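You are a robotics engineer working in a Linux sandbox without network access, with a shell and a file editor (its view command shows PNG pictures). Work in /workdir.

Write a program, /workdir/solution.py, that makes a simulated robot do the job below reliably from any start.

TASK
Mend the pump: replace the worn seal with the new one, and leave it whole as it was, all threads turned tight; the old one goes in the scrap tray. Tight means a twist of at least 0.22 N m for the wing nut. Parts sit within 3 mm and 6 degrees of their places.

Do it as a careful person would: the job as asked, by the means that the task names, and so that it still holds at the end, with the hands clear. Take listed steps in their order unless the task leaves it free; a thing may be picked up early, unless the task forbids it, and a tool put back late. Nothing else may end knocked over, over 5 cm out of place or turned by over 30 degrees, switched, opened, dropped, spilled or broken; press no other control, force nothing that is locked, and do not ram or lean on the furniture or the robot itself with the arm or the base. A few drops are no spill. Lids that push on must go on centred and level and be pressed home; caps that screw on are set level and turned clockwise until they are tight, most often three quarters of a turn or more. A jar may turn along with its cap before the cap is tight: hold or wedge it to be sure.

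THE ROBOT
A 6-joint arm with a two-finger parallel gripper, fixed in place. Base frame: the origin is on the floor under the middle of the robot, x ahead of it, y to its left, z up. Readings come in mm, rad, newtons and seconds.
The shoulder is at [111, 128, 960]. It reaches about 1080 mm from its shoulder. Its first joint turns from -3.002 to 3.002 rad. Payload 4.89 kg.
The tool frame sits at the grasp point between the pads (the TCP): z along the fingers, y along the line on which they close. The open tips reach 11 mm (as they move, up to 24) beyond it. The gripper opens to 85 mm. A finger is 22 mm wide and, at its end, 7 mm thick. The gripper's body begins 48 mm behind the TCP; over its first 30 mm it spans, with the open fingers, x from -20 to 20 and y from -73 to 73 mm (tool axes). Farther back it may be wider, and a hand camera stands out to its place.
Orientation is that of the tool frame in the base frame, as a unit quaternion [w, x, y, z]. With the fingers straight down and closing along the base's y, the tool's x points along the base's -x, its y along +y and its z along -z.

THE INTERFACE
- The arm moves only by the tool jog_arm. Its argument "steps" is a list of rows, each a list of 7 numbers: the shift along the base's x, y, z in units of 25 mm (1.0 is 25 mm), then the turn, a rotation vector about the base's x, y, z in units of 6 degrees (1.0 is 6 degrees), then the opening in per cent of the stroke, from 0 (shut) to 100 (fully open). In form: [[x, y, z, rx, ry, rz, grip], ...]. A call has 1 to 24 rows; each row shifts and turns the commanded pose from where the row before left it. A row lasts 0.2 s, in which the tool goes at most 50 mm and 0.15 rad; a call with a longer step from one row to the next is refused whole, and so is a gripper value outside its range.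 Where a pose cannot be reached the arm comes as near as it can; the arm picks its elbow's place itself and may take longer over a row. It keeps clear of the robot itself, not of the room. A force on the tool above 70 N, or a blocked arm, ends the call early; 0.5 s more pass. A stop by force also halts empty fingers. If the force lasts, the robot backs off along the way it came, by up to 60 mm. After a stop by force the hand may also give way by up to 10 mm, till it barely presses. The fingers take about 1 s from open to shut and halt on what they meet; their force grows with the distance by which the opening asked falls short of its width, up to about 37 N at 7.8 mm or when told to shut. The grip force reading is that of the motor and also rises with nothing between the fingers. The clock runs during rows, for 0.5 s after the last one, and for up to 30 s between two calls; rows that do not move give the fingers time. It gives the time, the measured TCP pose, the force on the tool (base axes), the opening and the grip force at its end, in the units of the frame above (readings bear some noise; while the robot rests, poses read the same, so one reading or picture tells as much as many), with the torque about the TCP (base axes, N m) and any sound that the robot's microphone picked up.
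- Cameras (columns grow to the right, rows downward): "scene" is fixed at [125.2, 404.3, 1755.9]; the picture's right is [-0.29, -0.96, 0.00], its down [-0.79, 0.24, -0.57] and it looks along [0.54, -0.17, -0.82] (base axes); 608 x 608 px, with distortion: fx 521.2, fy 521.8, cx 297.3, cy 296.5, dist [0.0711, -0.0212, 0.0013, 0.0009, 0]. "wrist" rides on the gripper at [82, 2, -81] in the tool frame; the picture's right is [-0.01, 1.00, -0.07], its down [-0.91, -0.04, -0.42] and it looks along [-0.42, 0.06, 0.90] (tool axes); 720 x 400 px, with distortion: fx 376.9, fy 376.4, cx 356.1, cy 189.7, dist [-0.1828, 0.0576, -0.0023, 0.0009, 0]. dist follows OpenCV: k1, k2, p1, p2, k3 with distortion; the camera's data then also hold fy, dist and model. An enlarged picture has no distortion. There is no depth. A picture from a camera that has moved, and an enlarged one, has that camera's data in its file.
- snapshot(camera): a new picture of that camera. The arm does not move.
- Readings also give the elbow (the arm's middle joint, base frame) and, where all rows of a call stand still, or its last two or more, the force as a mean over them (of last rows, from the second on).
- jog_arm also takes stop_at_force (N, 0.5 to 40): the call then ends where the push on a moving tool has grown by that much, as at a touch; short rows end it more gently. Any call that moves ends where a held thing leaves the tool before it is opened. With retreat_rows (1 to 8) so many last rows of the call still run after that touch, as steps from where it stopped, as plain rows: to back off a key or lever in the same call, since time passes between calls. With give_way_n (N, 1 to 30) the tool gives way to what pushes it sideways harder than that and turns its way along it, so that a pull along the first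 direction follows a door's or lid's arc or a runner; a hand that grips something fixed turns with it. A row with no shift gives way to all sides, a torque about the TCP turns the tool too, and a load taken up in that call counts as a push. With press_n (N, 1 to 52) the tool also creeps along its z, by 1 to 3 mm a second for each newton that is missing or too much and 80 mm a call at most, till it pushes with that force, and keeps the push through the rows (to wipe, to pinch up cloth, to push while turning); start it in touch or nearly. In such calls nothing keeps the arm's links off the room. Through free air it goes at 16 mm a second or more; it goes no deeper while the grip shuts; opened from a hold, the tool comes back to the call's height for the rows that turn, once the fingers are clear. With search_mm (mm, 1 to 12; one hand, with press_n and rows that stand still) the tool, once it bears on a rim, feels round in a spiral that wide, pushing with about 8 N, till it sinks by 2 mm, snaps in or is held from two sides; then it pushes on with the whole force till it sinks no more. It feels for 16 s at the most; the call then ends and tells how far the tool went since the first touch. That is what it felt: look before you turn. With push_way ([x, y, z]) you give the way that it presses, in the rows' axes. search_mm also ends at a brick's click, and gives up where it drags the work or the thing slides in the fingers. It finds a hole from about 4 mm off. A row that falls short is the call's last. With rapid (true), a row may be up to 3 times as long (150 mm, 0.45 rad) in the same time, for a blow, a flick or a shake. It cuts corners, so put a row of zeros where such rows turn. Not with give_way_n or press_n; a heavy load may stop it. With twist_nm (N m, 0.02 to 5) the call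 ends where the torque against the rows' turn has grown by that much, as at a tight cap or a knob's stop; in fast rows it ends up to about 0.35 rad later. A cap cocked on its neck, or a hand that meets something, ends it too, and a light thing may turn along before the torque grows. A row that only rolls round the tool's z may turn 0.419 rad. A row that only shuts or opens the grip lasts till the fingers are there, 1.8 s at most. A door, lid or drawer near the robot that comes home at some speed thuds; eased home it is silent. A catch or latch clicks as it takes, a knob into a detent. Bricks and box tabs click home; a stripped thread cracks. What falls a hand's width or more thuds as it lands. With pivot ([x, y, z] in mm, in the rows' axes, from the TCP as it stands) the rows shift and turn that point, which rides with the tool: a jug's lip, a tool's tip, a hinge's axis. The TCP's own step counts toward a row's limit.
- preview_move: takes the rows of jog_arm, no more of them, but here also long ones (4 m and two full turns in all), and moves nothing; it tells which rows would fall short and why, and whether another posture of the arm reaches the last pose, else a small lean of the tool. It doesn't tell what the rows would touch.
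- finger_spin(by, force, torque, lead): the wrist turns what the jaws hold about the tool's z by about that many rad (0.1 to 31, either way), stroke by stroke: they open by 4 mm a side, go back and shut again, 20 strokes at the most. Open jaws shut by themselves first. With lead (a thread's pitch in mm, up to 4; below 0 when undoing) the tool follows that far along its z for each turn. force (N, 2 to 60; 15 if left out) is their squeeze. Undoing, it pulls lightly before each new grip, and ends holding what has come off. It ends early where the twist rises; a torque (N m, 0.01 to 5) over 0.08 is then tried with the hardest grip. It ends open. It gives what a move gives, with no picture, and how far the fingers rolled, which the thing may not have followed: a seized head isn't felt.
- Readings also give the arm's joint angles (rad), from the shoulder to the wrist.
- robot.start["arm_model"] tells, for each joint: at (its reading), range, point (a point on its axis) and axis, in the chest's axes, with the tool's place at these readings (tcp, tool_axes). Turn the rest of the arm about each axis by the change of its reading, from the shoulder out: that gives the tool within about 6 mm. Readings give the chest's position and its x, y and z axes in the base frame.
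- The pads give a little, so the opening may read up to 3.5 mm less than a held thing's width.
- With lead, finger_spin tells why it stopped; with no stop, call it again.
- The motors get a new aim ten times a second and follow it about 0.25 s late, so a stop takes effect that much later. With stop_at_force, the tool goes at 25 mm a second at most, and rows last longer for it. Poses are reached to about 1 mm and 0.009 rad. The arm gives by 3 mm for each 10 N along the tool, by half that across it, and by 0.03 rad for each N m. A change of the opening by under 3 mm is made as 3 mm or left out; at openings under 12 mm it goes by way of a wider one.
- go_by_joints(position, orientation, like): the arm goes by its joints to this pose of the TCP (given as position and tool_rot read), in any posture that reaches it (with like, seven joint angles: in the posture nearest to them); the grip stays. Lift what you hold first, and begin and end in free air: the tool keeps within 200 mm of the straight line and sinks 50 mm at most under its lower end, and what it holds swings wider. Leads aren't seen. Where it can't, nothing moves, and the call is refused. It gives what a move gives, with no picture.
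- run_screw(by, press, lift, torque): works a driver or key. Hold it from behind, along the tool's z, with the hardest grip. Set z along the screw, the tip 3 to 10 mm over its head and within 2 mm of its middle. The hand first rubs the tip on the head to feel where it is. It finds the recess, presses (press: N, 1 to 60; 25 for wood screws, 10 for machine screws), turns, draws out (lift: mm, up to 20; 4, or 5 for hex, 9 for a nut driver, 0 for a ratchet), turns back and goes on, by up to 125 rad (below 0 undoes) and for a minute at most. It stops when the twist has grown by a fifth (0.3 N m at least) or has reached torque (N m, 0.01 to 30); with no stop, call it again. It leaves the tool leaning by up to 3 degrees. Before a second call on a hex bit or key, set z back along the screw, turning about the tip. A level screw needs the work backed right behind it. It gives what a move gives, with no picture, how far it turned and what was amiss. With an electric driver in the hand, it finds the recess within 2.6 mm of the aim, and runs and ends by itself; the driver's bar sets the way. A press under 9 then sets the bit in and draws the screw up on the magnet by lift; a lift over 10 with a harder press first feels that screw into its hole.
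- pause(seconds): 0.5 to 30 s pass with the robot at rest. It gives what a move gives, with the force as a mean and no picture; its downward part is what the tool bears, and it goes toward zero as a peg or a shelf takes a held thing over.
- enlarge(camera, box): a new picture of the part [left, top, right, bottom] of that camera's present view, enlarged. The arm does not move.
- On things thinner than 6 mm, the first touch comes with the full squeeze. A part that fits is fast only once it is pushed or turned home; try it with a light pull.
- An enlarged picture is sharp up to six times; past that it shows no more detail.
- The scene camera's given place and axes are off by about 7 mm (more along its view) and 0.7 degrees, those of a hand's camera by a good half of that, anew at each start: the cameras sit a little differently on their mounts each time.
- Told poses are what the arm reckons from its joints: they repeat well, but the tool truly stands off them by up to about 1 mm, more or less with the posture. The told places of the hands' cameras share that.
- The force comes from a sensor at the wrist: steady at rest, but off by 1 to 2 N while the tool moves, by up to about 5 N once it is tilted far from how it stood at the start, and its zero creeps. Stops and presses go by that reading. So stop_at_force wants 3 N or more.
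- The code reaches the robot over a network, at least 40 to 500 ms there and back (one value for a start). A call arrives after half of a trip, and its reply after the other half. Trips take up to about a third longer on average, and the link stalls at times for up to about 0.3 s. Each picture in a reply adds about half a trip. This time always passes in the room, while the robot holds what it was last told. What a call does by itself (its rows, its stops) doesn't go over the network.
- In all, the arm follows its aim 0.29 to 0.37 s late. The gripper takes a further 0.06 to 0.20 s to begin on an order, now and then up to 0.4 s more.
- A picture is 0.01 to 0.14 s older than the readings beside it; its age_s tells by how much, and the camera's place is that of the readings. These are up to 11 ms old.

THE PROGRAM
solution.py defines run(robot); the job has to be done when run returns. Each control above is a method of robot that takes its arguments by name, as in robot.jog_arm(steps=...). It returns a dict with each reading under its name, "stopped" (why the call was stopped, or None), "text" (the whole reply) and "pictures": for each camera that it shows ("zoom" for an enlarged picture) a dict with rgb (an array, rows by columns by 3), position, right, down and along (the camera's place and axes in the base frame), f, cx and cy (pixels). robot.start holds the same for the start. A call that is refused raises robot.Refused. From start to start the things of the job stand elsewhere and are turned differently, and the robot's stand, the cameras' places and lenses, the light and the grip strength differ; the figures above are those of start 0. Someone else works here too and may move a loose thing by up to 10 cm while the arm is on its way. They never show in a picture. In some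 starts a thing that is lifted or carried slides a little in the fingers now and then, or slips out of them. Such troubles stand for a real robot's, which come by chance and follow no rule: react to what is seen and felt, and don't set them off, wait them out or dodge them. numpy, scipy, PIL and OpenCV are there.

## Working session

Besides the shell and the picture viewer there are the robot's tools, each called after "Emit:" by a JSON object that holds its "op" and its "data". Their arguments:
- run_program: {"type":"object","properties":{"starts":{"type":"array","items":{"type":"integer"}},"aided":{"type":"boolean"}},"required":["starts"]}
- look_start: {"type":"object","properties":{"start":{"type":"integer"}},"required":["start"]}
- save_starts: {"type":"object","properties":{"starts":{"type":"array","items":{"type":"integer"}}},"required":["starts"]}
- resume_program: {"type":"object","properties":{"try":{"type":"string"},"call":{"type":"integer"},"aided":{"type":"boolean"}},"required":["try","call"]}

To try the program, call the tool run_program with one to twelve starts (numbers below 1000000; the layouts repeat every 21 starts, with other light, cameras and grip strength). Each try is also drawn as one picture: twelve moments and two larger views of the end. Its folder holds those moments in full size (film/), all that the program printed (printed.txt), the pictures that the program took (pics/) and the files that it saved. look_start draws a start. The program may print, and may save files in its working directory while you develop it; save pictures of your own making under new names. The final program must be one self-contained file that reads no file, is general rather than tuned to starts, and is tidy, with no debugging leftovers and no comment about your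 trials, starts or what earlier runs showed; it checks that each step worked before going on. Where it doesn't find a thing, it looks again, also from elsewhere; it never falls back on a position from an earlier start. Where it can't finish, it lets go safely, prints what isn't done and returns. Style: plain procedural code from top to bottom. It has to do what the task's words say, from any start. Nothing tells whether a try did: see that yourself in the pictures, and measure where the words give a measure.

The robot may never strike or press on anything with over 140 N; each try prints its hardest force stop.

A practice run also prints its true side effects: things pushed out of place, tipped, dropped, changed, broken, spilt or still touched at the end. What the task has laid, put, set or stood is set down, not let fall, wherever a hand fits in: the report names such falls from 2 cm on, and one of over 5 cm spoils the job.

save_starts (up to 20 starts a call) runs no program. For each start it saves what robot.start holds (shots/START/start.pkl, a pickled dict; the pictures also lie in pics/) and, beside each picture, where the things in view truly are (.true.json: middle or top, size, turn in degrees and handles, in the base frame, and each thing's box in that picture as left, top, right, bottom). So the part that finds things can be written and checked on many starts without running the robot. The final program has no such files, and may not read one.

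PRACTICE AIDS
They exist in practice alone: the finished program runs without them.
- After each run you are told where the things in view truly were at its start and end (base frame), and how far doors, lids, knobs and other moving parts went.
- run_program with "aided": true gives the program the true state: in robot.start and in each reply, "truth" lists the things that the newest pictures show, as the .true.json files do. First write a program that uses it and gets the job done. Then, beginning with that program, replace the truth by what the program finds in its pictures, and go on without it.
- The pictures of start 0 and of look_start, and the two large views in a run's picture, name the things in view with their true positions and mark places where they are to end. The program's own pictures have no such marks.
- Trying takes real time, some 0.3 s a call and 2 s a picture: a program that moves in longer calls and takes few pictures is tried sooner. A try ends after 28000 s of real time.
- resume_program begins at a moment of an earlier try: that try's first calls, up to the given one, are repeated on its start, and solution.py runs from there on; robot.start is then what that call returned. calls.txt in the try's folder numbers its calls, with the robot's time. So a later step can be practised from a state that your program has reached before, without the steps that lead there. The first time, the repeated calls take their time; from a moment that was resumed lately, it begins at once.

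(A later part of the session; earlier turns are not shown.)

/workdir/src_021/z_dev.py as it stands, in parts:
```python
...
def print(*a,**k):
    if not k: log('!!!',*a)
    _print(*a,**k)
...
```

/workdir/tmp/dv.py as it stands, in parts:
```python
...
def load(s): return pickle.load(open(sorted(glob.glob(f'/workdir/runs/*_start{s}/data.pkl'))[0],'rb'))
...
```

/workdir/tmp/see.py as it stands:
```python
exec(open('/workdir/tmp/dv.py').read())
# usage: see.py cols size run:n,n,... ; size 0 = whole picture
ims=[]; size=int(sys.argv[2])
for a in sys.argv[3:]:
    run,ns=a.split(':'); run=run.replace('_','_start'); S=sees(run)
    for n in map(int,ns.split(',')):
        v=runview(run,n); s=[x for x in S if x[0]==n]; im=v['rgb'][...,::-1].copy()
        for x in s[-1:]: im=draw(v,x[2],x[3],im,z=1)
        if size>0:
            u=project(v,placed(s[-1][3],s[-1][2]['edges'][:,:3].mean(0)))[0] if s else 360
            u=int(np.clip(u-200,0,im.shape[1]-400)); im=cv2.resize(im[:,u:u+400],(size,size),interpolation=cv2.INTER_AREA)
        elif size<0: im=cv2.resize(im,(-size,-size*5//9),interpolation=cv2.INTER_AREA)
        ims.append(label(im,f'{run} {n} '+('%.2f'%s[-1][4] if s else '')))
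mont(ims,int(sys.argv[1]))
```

```bash
cd /workdir && for s in 13 15 18 19; do n=$(grep -m1 'arm was stopped' runs/022_start$s/log.txt | awk '{print $1}'); echo "== $s"; tmp/L 022_$s $((n-3)) $((n+1)) 200; done; tail -3 runs/022_start18/calls.txt | cut -c1-300; ls runs/022_start18
```

```text
== 13
 98 201 reaches<travel [681. 380.5 789.7] ln 65.7 rl -2.06 F [1.9,-0.1,1.6] T [0.08,0.29,-0.21] w 12.2 
 99 203 set_opening<drop [684.8 380.9 785.6] ln 65.8 rl -2.03 F [7.84,1.63,1.06] T [-0.53,3.43,-0.84] w 67.5 
 100 205 drop<attempt [702.3 379.7 767.9] ln 67.8 rl -1.97 F [28.1,11.12,-6.43] T [-0.2,0.74,-5.6] w 64.4 stops so far: 1,the hardest at 233 N stopped in row 2: the force on the tool passed its limit 
 101 207 reaches<rise [766. 368.4 769.4] ln 68.7 rl -1.89 F [88.1,64.3,53.9] T [2.89,8.94,-5.1] w 65.5 out of reach,approached as far as the arm can: row 1 (row 1: the arm would meet the robot's body;
 101 207 !!! While trying to drop first wing nut lean: the arm was stopped (stopped in row 1: the force on the tool passed its limit at 185 N (the readings are from after the stop); the commanded pose
 102 209 reaches<rise [806.5 360.7 767.8] ln 66.0 rl -1.85 F [32.2,8.4,2.2] T [-0.53,1.11,-1.62] w 55.6 stops so far: 3,the hardest at 233 N stopped in row 1: the force on the tool passed its limit at
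 102 209 !!! While trying to drop first wing nut lean: the arm was stopped (stopped in row 1: the force on the tool passed its limit at 107 N (the readings are from after the stop); the commanded pose
== 15
 99 202 reaches<travel [746.5 158.6 776.1] ln 66.2 rl -1.65 F [-1.2,-1.2,-0.4] T [0.07,-0.09,0.18] w 13.7 
 100 204 set_opening<drop [767.9 145.3 760. ] ln 70.2 rl -1.75 F [3.12,-4.52,-10.69] T [4.07,-0.73,3.22] w 52.3 stops so far: 1,the hardest at 182 N stopped in row 1: the force on the tool passed its 
 101 208 drop<attempt [960.2 -11. 823.9] ln 83.4 rl -1.27 F [37.47,-30.44,-20.88] T [2.91,-0.41,-4.84] w 46.4 the forearm leant on something,up to 321 N hardest press of base,trunk or arm so far: 266 
 102 210 reaches<rise [960.9 -17.8 841.7] ln 84.3 rl -0.98 F [22.6,-9.9,-16.0] T [-1.71,-2.05,-1.53] w 68.6 the forearm leant on something,up to 199 N hardest press of base,trunk or arm so far: 266 N 
 102 210 !!! While trying to drop first wing nut lean: the arm was stopped (stopped in row 1: the arm was blocked (forearm on something outside); the commanded pose is now the measured one).
 103 211 reaches<rise [966.4 -19.9 836.8] ln 83.8 rl -0.96 F [8.7,-4.6,3.9] T [0.23,-0.28,-0.56] w 69.8 out of reach,approached as far as the arm can: row 1 (row 1: joint 3,5 at its end (1 is at the s
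== 18
 73 173 reaches<travel [770. -40.1 775.8] ln 66.1 rl -1.63 F [4.0,0.2,-2.9] T [-0.21,0.14,-0.48] w 12.4 
 74 175 set_opening<drop [781.1 -51.4 758.6] ln 69.5 rl -1.73 F [6.79,-3.61,-12.51] T [4.11,0.56,0.52] w 56.4 stops so far: 1,the hardest at 180 N stopped in row 1: the force on the tool passed its li
 75 177 drop<attempt [804.9 -82.8 756.1] ln 65.8 rl -1.69 F [28.55,-18.0,-20.31] T [-1.18,0.04,-0.57] w 68.4 stops so far: 2,the hardest at 180 N stopped in row 1: the force on the tool passed its lim
 76 183 reaches<rise [943.1 -201.2 830. ] ln 83.7 rl -0.96 F [22.8,-8.1,-18.7] T [-2.09,-1.41,-2.08] w 68.8 out of reach,approached as far as the arm can: row 1 (row 1: joint 5 at its end (1 is at the
 76 183 !!! While trying to drop first wing nut lean: the arm was stopped (stopped in row 2: the arm was blocked (forearm on something outside); the commanded pose is now the measured one).
 77 185 reaches<rise [941.6 -200.2 838.4] ln 84.1 rl -0.94 F [8.6,-1.0,-5.3] T [-0.5,-0.19,-0.97] w 69.6 out of reach,approached as far as the arm can: row 1 (row 1: joint 3,5 at its end (1 is at the 
== 19
 76 149 set_opening<drop [568.9 450.2 764.2] ln 71.1 rl -1.61 F [5.9,-2.23,-9.91] T [3.99,0.67,1.27] w 61.1 stops so far: 1,the hardest at 138 N stopped in row 1: the force on the tool passed its limi
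 77 151 drop<attempt [722. 481.9 808.3] ln 82.7 rl -0.93 F [76.29,-19.49,-38.44] T [0.3,0.2,0.45] w 59.2 the forearm leant on something,up to 549 N hardest press of base,trunk or arm so far: 347 N sto
 78 153 reaches<rise [724.1 484.5 812.4] ln 82.6 rl -0.95 F [2.7,-3.4,-1.7] T [0.13,-0.28,0.17] w 70.4 out of reach,approached as far as the arm can: row 1 (row 1: joint 5 at its end (1 is at the shou
 78 153 !!! dropped first wing nut lean [724.1 484.5 812.4]
 78 153 === CHECKPOINT 3 call 78 rt 187 regain first wing nut lean
 79 154 reaches<travel [734.6 490.8 813.8] ln 82.8 rl -0.90 F [-1.7,-5.0,1.5] T [0.18,0.1,0.46] w 85.2 out of reach,approached as far as the arm can: row 1 (row 1: joint 5 at its end (1 is at the shou
 79 154 !!! While trying to regain first wing nut lean: the arm was stopped (stopped in row 2: the arm was blocked; the commanded pose is now the measured one).
 80 156 reaches<rise [736. 489.7 970.4] ln 80.8 rl -0.92 F [0.4,-4.3,0.5] T [0.14,0.01,0.31] w 85.2 the forearm leant on something,up to 43 N hardest press of base,trunk or arm so far: 347 N stops so 
83 196.9 s snapshot
84 197.8 s enlarge
85 198.8 s enlarge
calls.txt
ck01.pkl
ck02.pkl
ck21.pkl
film
film.png
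log.txt
pics
printed.txt
sees.pkl
solution.py
v
```

View /workdir/runs/022_start18/film.png

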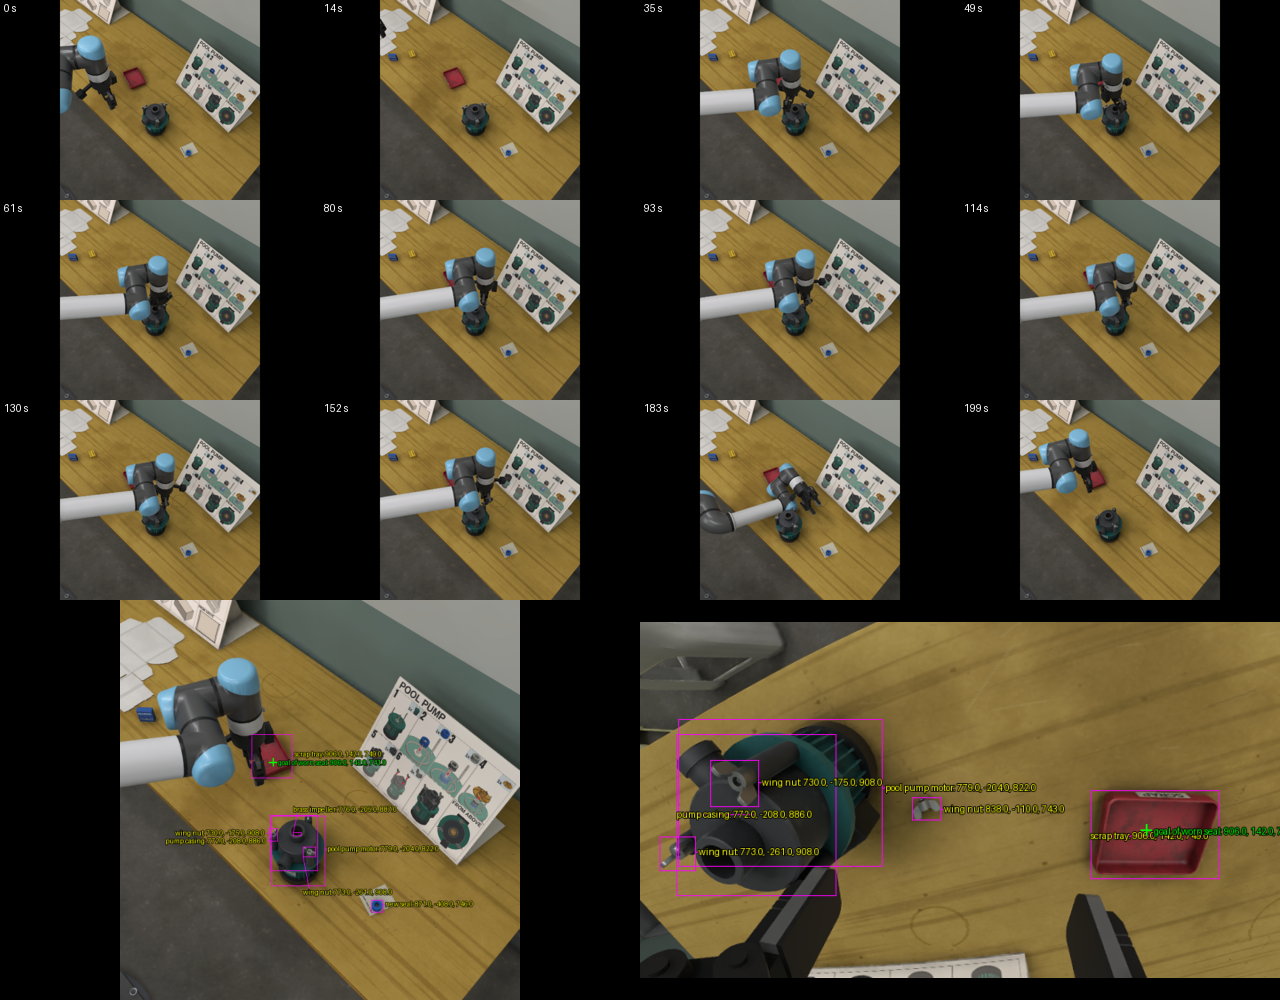

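```bash
cd /workdir && python3 - <<'E'
import pickle
s=pickle.load(open('shots/18/start.pkl','rb'))
for j in s['arm_model']['joints'] if isinstance(s['arm_model'],dict) and 'joints' in s['arm_model'] else [s['arm_model']]: print(j)
E
for s in 12 13 14 15 16 17 18 19; do echo "== $s"; grep -E "ln (6[0-9]|7[0-9])\." runs/022_start$s/log.txt | grep -E "travel" | sed -E 's/ +/ /g' | cut -c1-125 | awk 'NR<=4'; done; grep -m2 "out of reach" runs/022_start13/log.txt | cut -c150-600; sed -n 72,76p runs/022_start18/calls.txt | cut -c1-200
```

```text
{'at': [-0.48922, 0.1775, 0.0, 1.43222, 1.60867, 1.5701, -0.48677], 'range': [[-2.96706, 2.96706], [-1.65806, 1.95477], [0.0, 0.0], [0.03491, 2.86234], [-1.15192, 4.76475], [-2.96706, 2.96706], [-3.05433, 3.05433]], 'point': [[60.0, 0.0, 0.0], [124.8, 121.8, 0.0], [124.8, 121.8, 0.0], [129.5, -29.1, 418.3], [475.3, -213.1, 403.1], [535.0, -101.0, 403.1], [623.2, -147.9, 303.0]], 'axis': [[0.0, 0.0, 1.0], [0.4699, 0.8827, 0.0], [0.0, 0.0, 0.0], [0.4699, 0.8827, 0.0], [-0.4699, -0.8827, 0.0], [-0.8827, 0.4699, 0.001], [-0.0006, 0.001, -1.0]], 'slides': [False, False, False, False, False, False, False], 'tcp': [623.1, -147.8, 161.0], 'tool_axes': [[-1.0, 0.0024, 0.0006], [0.0024, 1.0, 0.001], [-0.0006, 0.001, -1.0]]}
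== 12
 68 159 reaches<move<travel [769.8 196.4 966. ] ln 65.9 rl 2.05 F [-0.1, 0.1, 0.1] T [0.02, 0.01, -0.05] w 12.1 
 69 161 reaches<move<travel [770.2 197.4 776.3] ln 65.9 rl 2.05 F [-0.2, -0.4, 0.2] T [0.04, -0.01, -0.02] w 12.1 
 73 169 reaches<move<travel [769.6 197.6 963.7] ln 65.8 rl 2.05 F [-0.6, -0.2, -0.6] T [0.13, -0.08, -0.11] w 85.2 
 88 207 reaches<move<travel [775.4 204.8 961.8] ln 69.0 rl 1.94 F [-0.6, 0.3, -0.1] T [0.03, -0.04, -0.12] w 29.9 
== 13
 97 200 reaches<move<travel [680.9 380. 982.5] ln 65.7 rl -2.07 F [2.2, -0.3, 1.8] T [0.1, 0.33, -0.23] w 12.2 
 98 201 reaches<move<travel [681. 380.5 789.7] ln 65.7 rl -2.06 F [1.9, -0.1, 1.6] T [0.08, 0.29, -0.21] w 12.2 
== 14
 74 160 reaches<move<travel [627.2 411.4 975.1] ln 65.9 rl 1.58 F [-0.8, 1.0, -1.1] T [0.08, -0.03, -0.13] w 12.9 
 75 162 reaches<move<travel [626.9 411.5 776.9] ln 65.9 rl 1.58 F [-1.3, 0.6, -1.1] T [0.09, -0.06, -0.18] w 12.9 
 79 169 reaches<move<travel [626.3 411.5 974. ] ln 65.8 rl 1.58 F [-1.1, 0.7, -1.2] T [0.11, -0.04, -0.2] w 85.0 
 94 203 reaches<move<travel [644.4 361.2 972.6] ln 68.7 rl 1.63 F [-1.2, 0.5, -1.4] T [0.14, -0.04, -0.21] w 31.2 
== 15
 98 200 reaches<move<travel [746.2 158.9 992.1] ln 66.3 rl -1.65 F [-1.2, -1.5, -0.2] T [0.11, -0.08, 0.2] w 13.7 
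 99 202 reaches<move<travel [746.5 158.6 776.1] ln 66.2 rl -1.65 F [-1.2, -1.2, -0.4] T [0.07, -0.09, 0.18] w 13.7 
 160 316 reaches<move<travel [ 870.4 -283.5 988.8] ln 69.0 rl 1.83 F [1.7, -2.8, 0.9] T [0.07, 0.07, 0.5] w 33.9 hardest pres
 161 317 reaches<move<travel [ 869.8 -282.7 804.7] ln 68.8 rl 1.83 F [2.1, -2.9, 1.1] T [0.06, 0.09, 0.53] w 33.9 hardest pre
== 16
 100 228 reaches<move<travel [ 711.2 -384.6 986. ] ln 65.6 rl 1.99 F [0.8, 0.2, 0.4] T [-0.05, 0.17, 0.02] w 12.7 
 101 231 reaches<move<travel [ 710.8 -384.3 784.3] ln 65.6 rl 2.00 F [-0.4, -0.3, -0.2] T [-0.05, 0.03, 0.02] w 12.7 
 105 238 reaches<move<travel [ 710.8 -384.2 984.4] ln 65.4 rl 2.00 F [0.0, -0.6, -0.4] T [0.04, -0.01, 0.09] w 85.2 
 141 321 reaches<move<travel [ 729.7 -408.3 983.4] ln 68.6 rl 1.73 F [0.6, -0.8, -0.3] T [0.02, 0.1, 0.14] w 32.4 
== 17
 93 193 reaches<move<travel [640.1 326.8 997.1] ln 66.2 rl 1.77 F [-0.1, 1.7, -2.4] T [0.18, -0.02, -0.1] w 13.3 
 94 195 reaches<move<travel [640.4 327.2 787.7] ln 65.9 rl 1.77 F [-0.3, 1.4, -3.0] T [0.26, -0.06, -0.12] w 13.3 
 98 202 reaches<move<travel [640.5 327. 995.9] ln 65.9 rl 1.77 F [-0.4, 1.3, -2.2] T [0.18, -0.04, -0.12] w 85.3 
== 18
 72 171 reaches<move<travel [770.3 -40.1 973.3] ln 66.3 rl -1.65 F [4.1, 0.1, -3.0] T [-0.23, 0.14, -0.48] w 12.4 
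 73 173 reaches<move<travel [770. -40.1 775.8] ln 66.1 rl -1.63 F [4.0, 0.2, -2.9] T [-0.21, 0.14, -0.48] w 12.4 
== 19
 74 145 reaches<move<travel [541.9 454.9 974.4] ln 65.5 rl -1.60 F [0.5, -4.0, 1.1] T [0.38, 0.15, 0.28] w 12.4 
 75 147 reaches<move<travel [541.4 455. 779.9] ln 65.6 rl -1.60 F [0.7, -3.8, 1.6] T [0.39, 0.18, 0.23] w 12.4 
 118 236 reaches<move<travel [569.3 488.7 971.4] ln 67.5 rl -1.60 F [1.3, -4.4, 0.8] T [0.32, 0.13, 0.26] w 30.7 out of reach
 119 237 reaches<move<travel [569.5 488.8 963.4] ln 67.2 rl -1.60 F [1.0, -4.2, 1.6] T [0.37, 0.22, 0.26] w 30.7 out of reach
the arm can: row 1 (row 1: the arm would meet the robot's body; short by 4.0 mm and 0.0 rad) stops so far: 2, the hardest at 233 N stopped in row 1: the force on the tool passed its limit at 185 N (the readings are from after the stop); the commanded pose is now the measured one
the arm can: row 1 (row 1: joint 3, 5 at its end (1 is at the shoulder); short by 18.0 mm and 0.0 rad) the forearm leant on something, up to 361 N hardest press of base, trunk or arm so far: 332 N stops so far: 6, the hardest at 374 N stopped in row 1: the force on the tool passed its limit at 126 N (the readings are from after the stop); the commanded pose is now the measured one
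72 170.6 s jog_arm
73 172.7 s jog_arm
74 175.2 s jog_arm
75 177.4 s jog_arm
76 183.1 s jog_arm
```

```bash
cd /workdir && for s in 12 14 15 16 17; do echo "== $s"; grep -E '!!! (found|dropped)|set_opening<rearr' runs/022_start$s/log.txt | sed -E 's/ +/ /g; s/set_opening<rearr[a-z<]* /GRIP/; s/F \[.*w/w/; s/wing nut//' | cut -c1-125 | awk -v m=$([ $s = 14 ] && echo 40 || echo 9) 'NR<=m'; done; tmp/L 022_12 79 96 150
```

```text
== 12
 72 167 !!! dropped first  lean [770.2 197.3 836.3]
 77 174 !!! found first  [786.45 247.5 736.4 ] lies True ([787.0, 248.0, 742.0], -21.0, 120, 732.0)
 82 190 !!! found first  [786. 247.32 736.4 ] lies True ([787.0, 248.0, 742.0], -21.0, 120, 732.0)
 85 199 GRIP[789.5 256.2 759.5] ln 0.2 rl 2.09 w 29.9 
 99 224 !!! found first  [783.05 226.54 736.4 ] lies True ([784.0, 227.0, 742.0], -22.0, 120, 732.0)
 104 240 !!! found first  [782.97 226.04 736.4 ] lies True ([784.0, 227.0, 742.0], -22.0, 120, 732.0)
 107 250 GRIP[786.1 234.9 759.2] ln 0.2 rl 2.08 w 29.9 
 121 275 !!! found first  [782.4 226.8 736.4] lies True ([783.0, 228.0, 742.0], -21.0, 120, 732.0)
 126 291 !!! found first  [782.53 226.41 736.4 ] lies True ([783.0, 228.0, 742.0], -21.0, 120, 732.0)
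== 14
 78 167 !!! dropped first  lean [626.4 411.6 836.7]
 83 173 !!! found first  [611.53 457.99 736.83] lies True ([612.0, 458.0, 743.0], 26.0, 90, 732.0)
 88 188 !!! found first  [612.09 457.45 736.83] lies True ([612.0, 458.0, 743.0], 26.0, 90, 732.0)
 91 196 GRIP[606.8 466.9 760.1] ln 0.2 rl 1.58 w 31.2 
 102 215 !!! found first  [671.84 350.31 736.83] lies True ([673.0, 351.0, 743.0], 142.0, 90, 732.0)
 107 228 !!! found first  [672.58 350.5 736.83] lies True ([673.0, 351.0, 743.0], 142.0, 90, 732.0)
 110 238 GRIP[671.5 350.5 760.1] ln 0.2 rl -0.02 w 27.3 
 124 258 !!! found first  [628.23 437.69 736.83] lies True ([629.0, 438.0, 743.0], -165.0, 90, 732.0)
 129 272 !!! found first  [628.79 437.52 736.83] lies True ([629.0, 438.0, 743.0], -165.0, 90, 732.0)
 132 281 GRIP[625.2 447.3 760. ] ln 0.2 rl 1.78 w 31.2 
 145 304 !!! found first  [634.19 374.09 736.83] lies False ([635.0, 374.0, 746.0], 94.0, 0, 737.0)
 162 330 !!! dropped first  near [ 669.8 440.5 1047.6]
 165 332 !!! found first  [669.52 440.08 736.83] lies False ([670.0, 440.0, 746.0], 30.0, 0, 737.0)
 180 354 !!! dropped first  deck [ 739.8 411.3 1026.9]
 191 355 !!! found first  [745.69 413.04 900.77] lies False ([746.0, 413.0, 910.0], 16.0, 0, 900.0)
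 194 370 !!! found first  [745.6 413. 900.77] lies False ([746.0, 413.0, 910.0], 16.0, 0, 900.0)
 197 377 GRIP[751.9 399.3 936.2] ln 46.0 rl 1.16 w 9.0 
 211 402 !!! found first  [639.68 401.61 736.83] lies False ([640.0, 402.0, 746.0], -142.0, 0, 737.0)
 282 553 !!! dropped second  high [ 676.6 339.7 1023.3]
 286 555 !!! found second  [572.89 340.73 736.83] lies True ([573.0, 341.0, 743.0], 115.0, 90, 732.0)
 291 572 !!! found second  [572.08 340.55 736.83] lies True ([573.0, 341.0, 743.0], 115.0, 90, 732.0)
 294 580 GRIP[580.3 345.9 760.1] ln 0.1 rl 3.01 w 31.2 
 307 604 !!! found second  [655.92 330.75 736.83] lies False ([656.0, 331.0, 746.0], -90.0, 0, 737.0)
 324 631 !!! dropped second  near [ 704.6 375. 1048.2]
 327 632 !!! found second  [702.02 373.67 736.83] lies False ([702.0, 374.0, 746.0], -147.0, 0, 737.0)
 364 691 !!! dropped new seal high [ 808.4 316.5 1022.7]
 367 694 !!! found new seal [894.09 338.3 736.83] lies False ([894.0, 339.0, 743.0], 27.0, 0, 737.0)
 382 717 !!! dropped new seal near [ 687.8 391.9 1048.1]
 385 719 !!! found new seal [686.51 393.1 736.83] lies False ([687.0, 393.0, 743.0], 106.0, 0, 737.0)
 403 751 !!! dropped new seal lean [807. 293.9 845.2]
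 407 757 !!! found new seal [802.73 324.75 736.83] lies False ([803.0, 325.0, 743.0], -34.0, 0, 737.0)
== 15
 126 231 !!! found first  [795.7 109.83 736.11] lies True ([797.0, 110.0, 744.0], -100.0, 90, 731.0)
 131 250 !!! found first  [795.59 110.62 736.11] lies True ([797.0, 110.0, 744.0], -100.0, 90, 731.0)
 134 259 GRIP[796. 110.2 760.3] ln 0.5 rl 1.01 w 29.6 hardest press of base, trunk or arm so far: 266 N stops so far: 8, the 
 148 278 !!! found first  [754.22 134.87 736.11] lies True ([755.0, 135.0, 744.0], -110.0, 90, 731.0)
 153 294 !!! found first  [753.9 134.84 736.11] lies True ([755.0, 135.0, 744.0], -110.0, 90, 731.0)
 156 302 GRIP[764.7 130.7 759.8] ln 0.1 rl -2.81 w 33.9 hardest press of base, trunk or arm so far: 266 N stops so far: 8, th
 172 331 !!! found first  [ 874.59 -277.37 736.11] lies False ([874.0, -278.0, 747.0], -32.0, 0, 737.0)
 189 361 !!! dropped first  lean [ 862.9 -288.7 835.9]
 193 367 !!! found first  [ 886.64 -265.8 736.11] lies False ([886.0, -266.0, 747.0], -137.0, 0, 737.0)
== 16
 104 237 !!! dropped first  lean [ 710.8 -383.8 844.4]
 109 243 !!! found first  [ 748.95 -352.96 744.16] lies True ([749.0, -353.0, 751.0], -31.0, 120, 740.0)
 114 258 !!! found first  [ 748.63 -353.48 744.16] lies True ([749.0, -353.0, 751.0], -31.0, 120, 740.0)
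 117 268 GRIP[ 749.5 -353.1 768. ] ln 0.0 rl -1.25 w 31.9 
 130 287 !!! found first  [ 743.19 -400.27 744.16] lies True ([744.0, -401.0, 751.0], -106.0, 120, 740.0)
 135 304 !!! found first  [ 742.27 -400.41 744.16] lies True ([744.0, -401.0, 751.0], -106.0, 120, 740.0)
 138 314 GRIP[ 752.2 -403.5 767.8] ln 0.1 rl 2.74 w 32.4 
 152 338 !!! found first  [ 748.89 -395.2 744.16] lies True ([749.0, -396.0, 751.0], -43.0, 120, 740.0)
 157 351 !!! found first  [ 748.28 -395.97 744.16] lies True ([749.0, -396.0, 751.0], -43.0, 120, 740.0)
== 17
 97 201 !!! dropped first  lean [640.4 327. 848.9]
 101 207 !!! found first  [649.97 357.95 746.86] lies False ([650.0, 358.0, 757.0], -122.0, 0, 747.0)
 117 232 !!! dropped first  near [ 788.2 248.8 1058.6]
 120 233 !!! found first  [788.6 249.12 746.86] lies False ([788.0, 249.0, 757.0], -147.0, 0, 747.0)
 124 247 !!! found first  [788.22 248.87 746.86] lies False ([788.0, 249.0, 757.0], -147.0, 0, 747.0)
 127 254 GRIP[783.2 252.3 791.4] ln 17.3 rl 0.72 w 0.0 
 133 262 !!! found first  [797.19 258.22 746.86] lies False ([797.0, 259.0, 757.0], -149.0, 0, 747.0)
 137 276 !!! found first  [796.72 258.05 746.86] lies False ([797.0, 259.0, 757.0], -149.0, 0, 747.0)
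 140 283 GRIP[792.6 263.7 795.7] ln 19.8 rl 1.02 w 0.0 
 79 187 reaches<touches [788.7 256.3 843.8] ln 0.3 rl 2.09 F [0.0,0.4,0.3] T [-0.05,-0.01,0.01] w 47.9 
 80 190 reaches<touches [789.8 256.1 799.3] ln 0.3 rl 2.09 F [0.5,0.0,1.3] T [0.01,0.08,0.01] w 47.9 
 81 190 SEE recognise<recognise_fallen NUT [81] [789.47 257.22 736.4 ] [0. 0. 29.41] k 0.885 sup 0.40
 82 190 SEE recognise_fallen<recognise_fallen NUT [82] [783.36 240.71 746.07] [-112.97 45.14 156.71] k 0.885 sup 0.89
 82 190 !!! found first wing nut [786. 247.32 736.4 ] lies True ([787.0,248.0,742.0],-21.0,120,732.0)
 83 196 reaches<touches [789.4 256. 757.1] ln 0.1 rl 2.09 F [0.3,-0.2,1.4] T [0.02,0.0,0.01] w 47.9 STOP20
 84 198 reaches<rise [789.4 256.1 759.1] ln 0.2 rl 2.09 F [0.5,-0.1,0.4] T [0.02,0.07,0.0] w 47.9 
 85 199 set_opening<rearrange [789.5 256.2 759.5] ln 0.2 rl 2.09 F [0.43,0.11,0.93] T [-0.01,0.08,-0.01] w 29.9 
 86 201 reaches<rise [789.2 256.2 789. ] ln 0.2 rl 2.09 F [0.2,0.2,0.6] T [-0.02,0.02,-0.02] w 29.9 
 87 204 reaches<travel [789.2 256.5 961.9] ln 0.2 rl 2.09 F [0.5,-0.3,0.4] T [0.05,0.07,0.0] w 29.9 
 88 207 reaches<travel [775.4 204.8 961.8] ln 69.0 rl 1.94 F [-0.6,0.3,-0.1] T [0.03,-0.04,-0.12] w 29.9 
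 89 209 reaches<travel [775.7 205.1 800.4] ln 68.9 rl 1.94 F [-0.6,-0.5,-0.4] T [0.12,-0.07,-0.08] w 29.9 
 90 209 SEE look_in_hand<look_in_hand NUT [90] [781.36 220.76 776.48] [-0.02 -0.19 4.04] k 0.885 sup 0.33
 90 209 HOLD first wing nut False [-16.72 -0.28 23.05] [53.46 -0.03] est [780.92 219.66 776.49] true ([780.0,218.0,785.0],-20.0,51,775.0)
 91 212 reaches<touches [775.5 205.2 765.7] ln 68.9 rl 1.94 F [-1.0,-0.3,0.9] T [-0.06,-0.02,-0.12] w 29.9 
 92 214 reaches<touches [775.5 205.5 760.8] ln 68.9 rl 1.94 F [-0.3,-0.2,1.3] T [-0.02,-0.02,-0.08] w 29.9 STOP7
 93 216 set_opening<release [775.5 205.4 760.9] ln 68.9 rl 1.94 F [-0.57,-0.56,0.75] T [0.0,-0.01,-0.05] w 42.0 
 94 217 reaches<rise [775.4 205.4 795.4] ln 68.9 rl 1.94 F [-1.0,-0.3,-0.5] T [0.13,-0.09,-0.16] w 42.0 
 95 220 reaches<travel [774.7 205. 963.7] ln 69.0 rl 1.94 F [-0.3,-0.1,0.2] T [0.03,-0.03,-0.07] w 85.2 
 96 224 reaches<travel [780.9 219.5 987.5] ln 0.3 rl -0.00 F [0.1,0.5,0.2] T [-0.07,0.01,-0.01] w 85.2 
```

```bash
cd /workdir && tmp/L 022_17 121 141 150 | grep -v SEE; grep -E '!!! ' runs/022_start15/log.txt | sed -E 's/ +/ /g' | cut -c1-150 | sed -n '16,30p'; python3 tmp/see.py 3 -500 022_17:119,124,137 
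```

```text
 121 238 reaches<travel [783.3 252.7 996.1] ln 17.3 rl 0.73 F [0.4,0.4,-0.4] T [-0.05,0.03,0.0] w 48.4 
 122 244 reaches<touches [783.2 252.7 877.9] ln 17.2 rl 0.72 F [0.3,0.6,-0.2] T [-0.09,0.03,-0.01] w 48.1 
 123 247 reaches<touches [783.2 253. 814.9] ln 17.2 rl 0.72 F [0.0,0.5,-0.4] T [-0.07,-0.02,0.01] w 48.1 
 124 247 !!! found first wing nut [788.22 248.87 746.86] lies False ([788.0,249.0,757.0],-147.0,0,747.0)
 125 251 reaches<touches [783.8 253.1 786.8] ln 17.2 rl 0.72 F [0.0,0.7,-0.6] T [-0.11,-0.06,-0.01] w 48.4 STOP14
 126 252 reaches<rise [783.4 253. 788.8] ln 17.2 rl 0.72 F [-0.2,0.2,-0.5] T [-0.02,-0.07,0.02] w 48.4 
 127 254 set_opening<rearrange [783.2 252.3 791.4] ln 17.3 rl 0.72 F [-1.18,-0.01,2.31] T [-0.18,-0.04,-0.01] w 0.0 
 127 254 !!! While trying to regain first wing nut near: the first wing nut is not where it was.
 128 256 set_opening<clear_hand [783. 252.4 791.4] ln 17.3 rl 0.72 F [-0.24,0.63,-0.56] T [-0.1,-0.03,-0.02] w 16.9 
 129 259 reaches<rise [782.8 252.9 993. ] ln 17.3 rl 0.72 F [-0.3,0.9,-1.1] T [-0.13,-0.09,-0.02] w 16.9 
 130 260 reaches<travel [783.2 252.5 995.5] ln 17.2 rl 0.72 F [0.2,0.2,-1.7] T [-0.06,-0.04,-0.01] w 84.8 
 131 262 reaches<travel [789. 249.2 1018.8] ln 0.2 rl 0.00 F [-0.3,0.5,-0.7] T [-0.06,-0.05,0.01] w 84.8 
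 133 262 !!! found first wing nut [797.19 258.22 746.86] lies False ([797.0,259.0,757.0],-149.0,0,747.0)
 134 267 reaches<travel [792.5 263.6 995.5] ln 19.9 rl 1.03 F [0.2,0.6,-0.6] T [-0.09,0.0,-0.01] w 48.1 
 135 273 reaches<touches [792.2 263.5 877.6] ln 19.8 rl 1.02 F [0.4,0.4,-0.5] T [-0.07,0.03,0.01] w 48.1 
 136 276 reaches<touches [791.8 263.4 813.9] ln 19.8 rl 1.02 F [0.4,0.8,-0.8] T [-0.12,0.01,-0.02] w 48.1 
 137 276 !!! found first wing nut [796.72 258.05 746.86] lies False ([797.0,259.0,757.0],-149.0,0,747.0)
 138 280 reaches<touches [792.4 263.8 793.7] ln 19.7 rl 1.02 F [-0.2,0.1,0.9] T [-0.04,-0.01,0.0] w 48.1 STOP11
 139 281 reaches<rise [792.6 263.7 795.6] ln 19.8 rl 1.02 F [0.1,0.3,-0.6] T [-0.06,-0.04,0.0] w 48.1 
 140 283 set_opening<rearrange [792.6 263.7 795.7] ln 19.8 rl 1.02 F [0.13,0.43,-0.77] T [-0.1,-0.05,0.0] w 0.0 
 140 283 !!! While trying to regain first wing nut near: the first wing nut is not where it was.
 141 284 set_opening<clear_hand [792.6 263.7 795.8] ln 19.8 rl 1.02 F [0.15,0.42,-0.73] T [-0.07,-0.01,0.0] w 16.9 
 242 451 !!! found first wing nut [771.12 65.41 736.11] lies False ([771.0, 66.0, 747.0], -154.0, 0, 737.0)
 263 475 !!! found first wing nut [754.32 136.97 736.11] lies False ([754.0, 137.0, 747.0], -119.0, 0, 737.0)
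 281 510 !!! dropped first wing nut deck [ 782.1 13.6 1042.8]
 404 673 !!! While trying to regain first wing nut deck: the first wing nut was not found.
 527 860 !!! While trying to regain first wing nut deck: the first wing nut was not found.
 598 991 !!! found first wing nut [819.47 -95.28 736.11] lies True ([859.0, -117.0, 927.0], 137.0, 0, 916.0)
 602 1012 !!! While trying to regain first wing nut deck: the first wing nut is not where it was.
 725 1195 !!! While trying to regain first wing nut deck: the first wing nut was not found.
 846 1383 !!! While trying to regain first wing nut deck: the first wing nut was not found.
 967 1575 !!! While trying to regain first wing nut deck: the first wing nut was not found.
1088 1768 !!! While trying to regain first wing nut deck: the first wing nut was not found.
1088 1768 !!! Not done: regain first wing nut deck; clearfirst wing nut; drop second wing nut high; regain second wing nut high; drop second wing nut 
```

View /workdir/tmp/m.png

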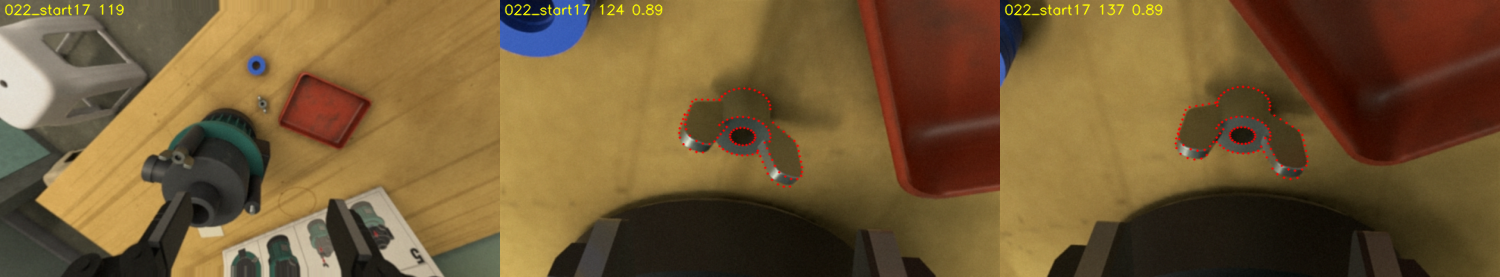

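```bash
cd /workdir && python3 - <<'E'
import pickle,glob,numpy as np
last=None
for f in sorted(glob.glob('runs/022_start15/v/*.pkl'),key=lambda f:int(f.split('/')[-1][:-4])):
    n=int(f.split('/')[-1][:-4])
    if 281<n<405:
        t=pickle.load(open(f,'rb'))[5]; c=[(x['centre'],x.get('tilt')) for x in t if x['name']=='wing nut' and x['centre'][:2] not in ([753,-106],[859,-117])]
        if c!=last: print(n,c)
        last=c
E
tmp/L 022_15 279 300 130
```

```text
283 [([782.0, 14.0, 747.0], 0)]
 279 506 set_opening<drop [782.2 13.6 982.5] ln 0.4 rl 0.36 F [0.33,-0.2,0.29] T [0.02,0.05,-0.02] w 70.6 heard: thud hardest pres
 280 508 drop<attempt [782.2 13.6 982.5] ln 0.4 rl 0.36 F [0.32,-0.22,0.28] T [0.01,0.02,-0.01] w 70.6 hardest press of base,trunk
 281 510 reaches<rise [782.1 13.6 1042.8] ln 0.4 rl 0.36 F [0.3,-0.3,-0.1] T [0.04,0.03,-0.03] w 70.6 hardest press of base,trunk 
 281 510 !!! dropped first wing nut deck [782.1 13.6 1042.8]
 281 510 === CHECKPOINT 7 call 281 rt 549 regain first wing nut deck
 282 511 reaches<travel [782.6 13.6 1012.6] ln 0.3 rl 0.00 F [0.2,-0.4,0.3] T [0.04,0.04,-0.01] w 85.0 hardest press of base,trunk
 284 511 SEE recognise<recognise_fallen NUT [284] [775.67 -223.39 736.11] [0. 0. -75.71] k 1.015 sup 0.31
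 285 511 SEE recognise_fallen<recognise_fallen NUT [285] [784.43 -220.11 743.35] [22.02 -87.22 297.51] k 1.015 sup 0.42
 286 511 SEE recognise<recognise_fallen NUT [286] [801.51 -252.66 736.11] [0. 0. -2.75] k 1.015 sup 0.44
 287 511 SEE recognise_fallen<recognise_fallen NUT [287] [811.47 -258.74 748.06] [-56.76 -100.26 239.09] k 1.015 sup 0.37
 288 511 SEE recognise<recognise_fallen NUT [288] [893.33 -291.52 736.11] [0. 0. -91.75] k 1.015 sup 0.28
 289 511 SEE recognise_fallen<recognise_fallen NUT [289] [886.88 -305.23 748.15] [18.35 120.2 445.26] k 1.015 sup 0.31
 290 511 SEE recognise<recognise_fallen NUT [290] [840.51 -276.49 736.11] [0. 0. -45.83] k 1.015 sup 0.29
 291 511 SEE recognise_fallen<recognise_fallen NUT [291] [835.72 -288.05 743.24] [-28.94 82.66 88.55] k 1.015 sup 0.33
 292 511 SEE recognise<recognise_fallen NUT [292] [764.29 1.43 914.82] [0. 0. 12.95] k 1.015 sup 0.40
 293 511 SEE recognise_fallen<recognise_fallen NUT [293] [809.85 3.45 922.3 ] [82.99 -42.96 346.81] k 1.015 sup 0.38
 294 531 reaches<travel [763.8 -95.4 1012.8] ln 0.1 rl -1.50 F [0.2,-0.1,0.1] T [0.01,0.04,-0.02] w 85.0 hardest press of base,tru
 296 531 SEE recognise<recognise_fallen NUT [296] [762.17 -106.59 736.11] [0. 0. -45.41] k 1.015 sup 0.47
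 297 531 SEE recognise_fallen<recognise_fallen NUT [297] [762.72 -119.15 743.58] [-55.92 64.8 111.05] k 1.015 sup 0.34
 298 531 SEE recognise<recognise_fallen NUT [298] [994.19 -66.7 736.11] [0. 0. -83.84] k 1.015 sup 0.38
 299 531 SEE recognise_fallen<recognise_fallen NUT [299] [1006.06 -71.53 748.09] [-58.89 -103.49 243.61] k 1.015 sup 0.35
 300 531 SEE recognise<recognise_fallen NUT [300] [697.76 290.96 736.11] [0. 0. -60.38] k 1.015 sup 0.24
```

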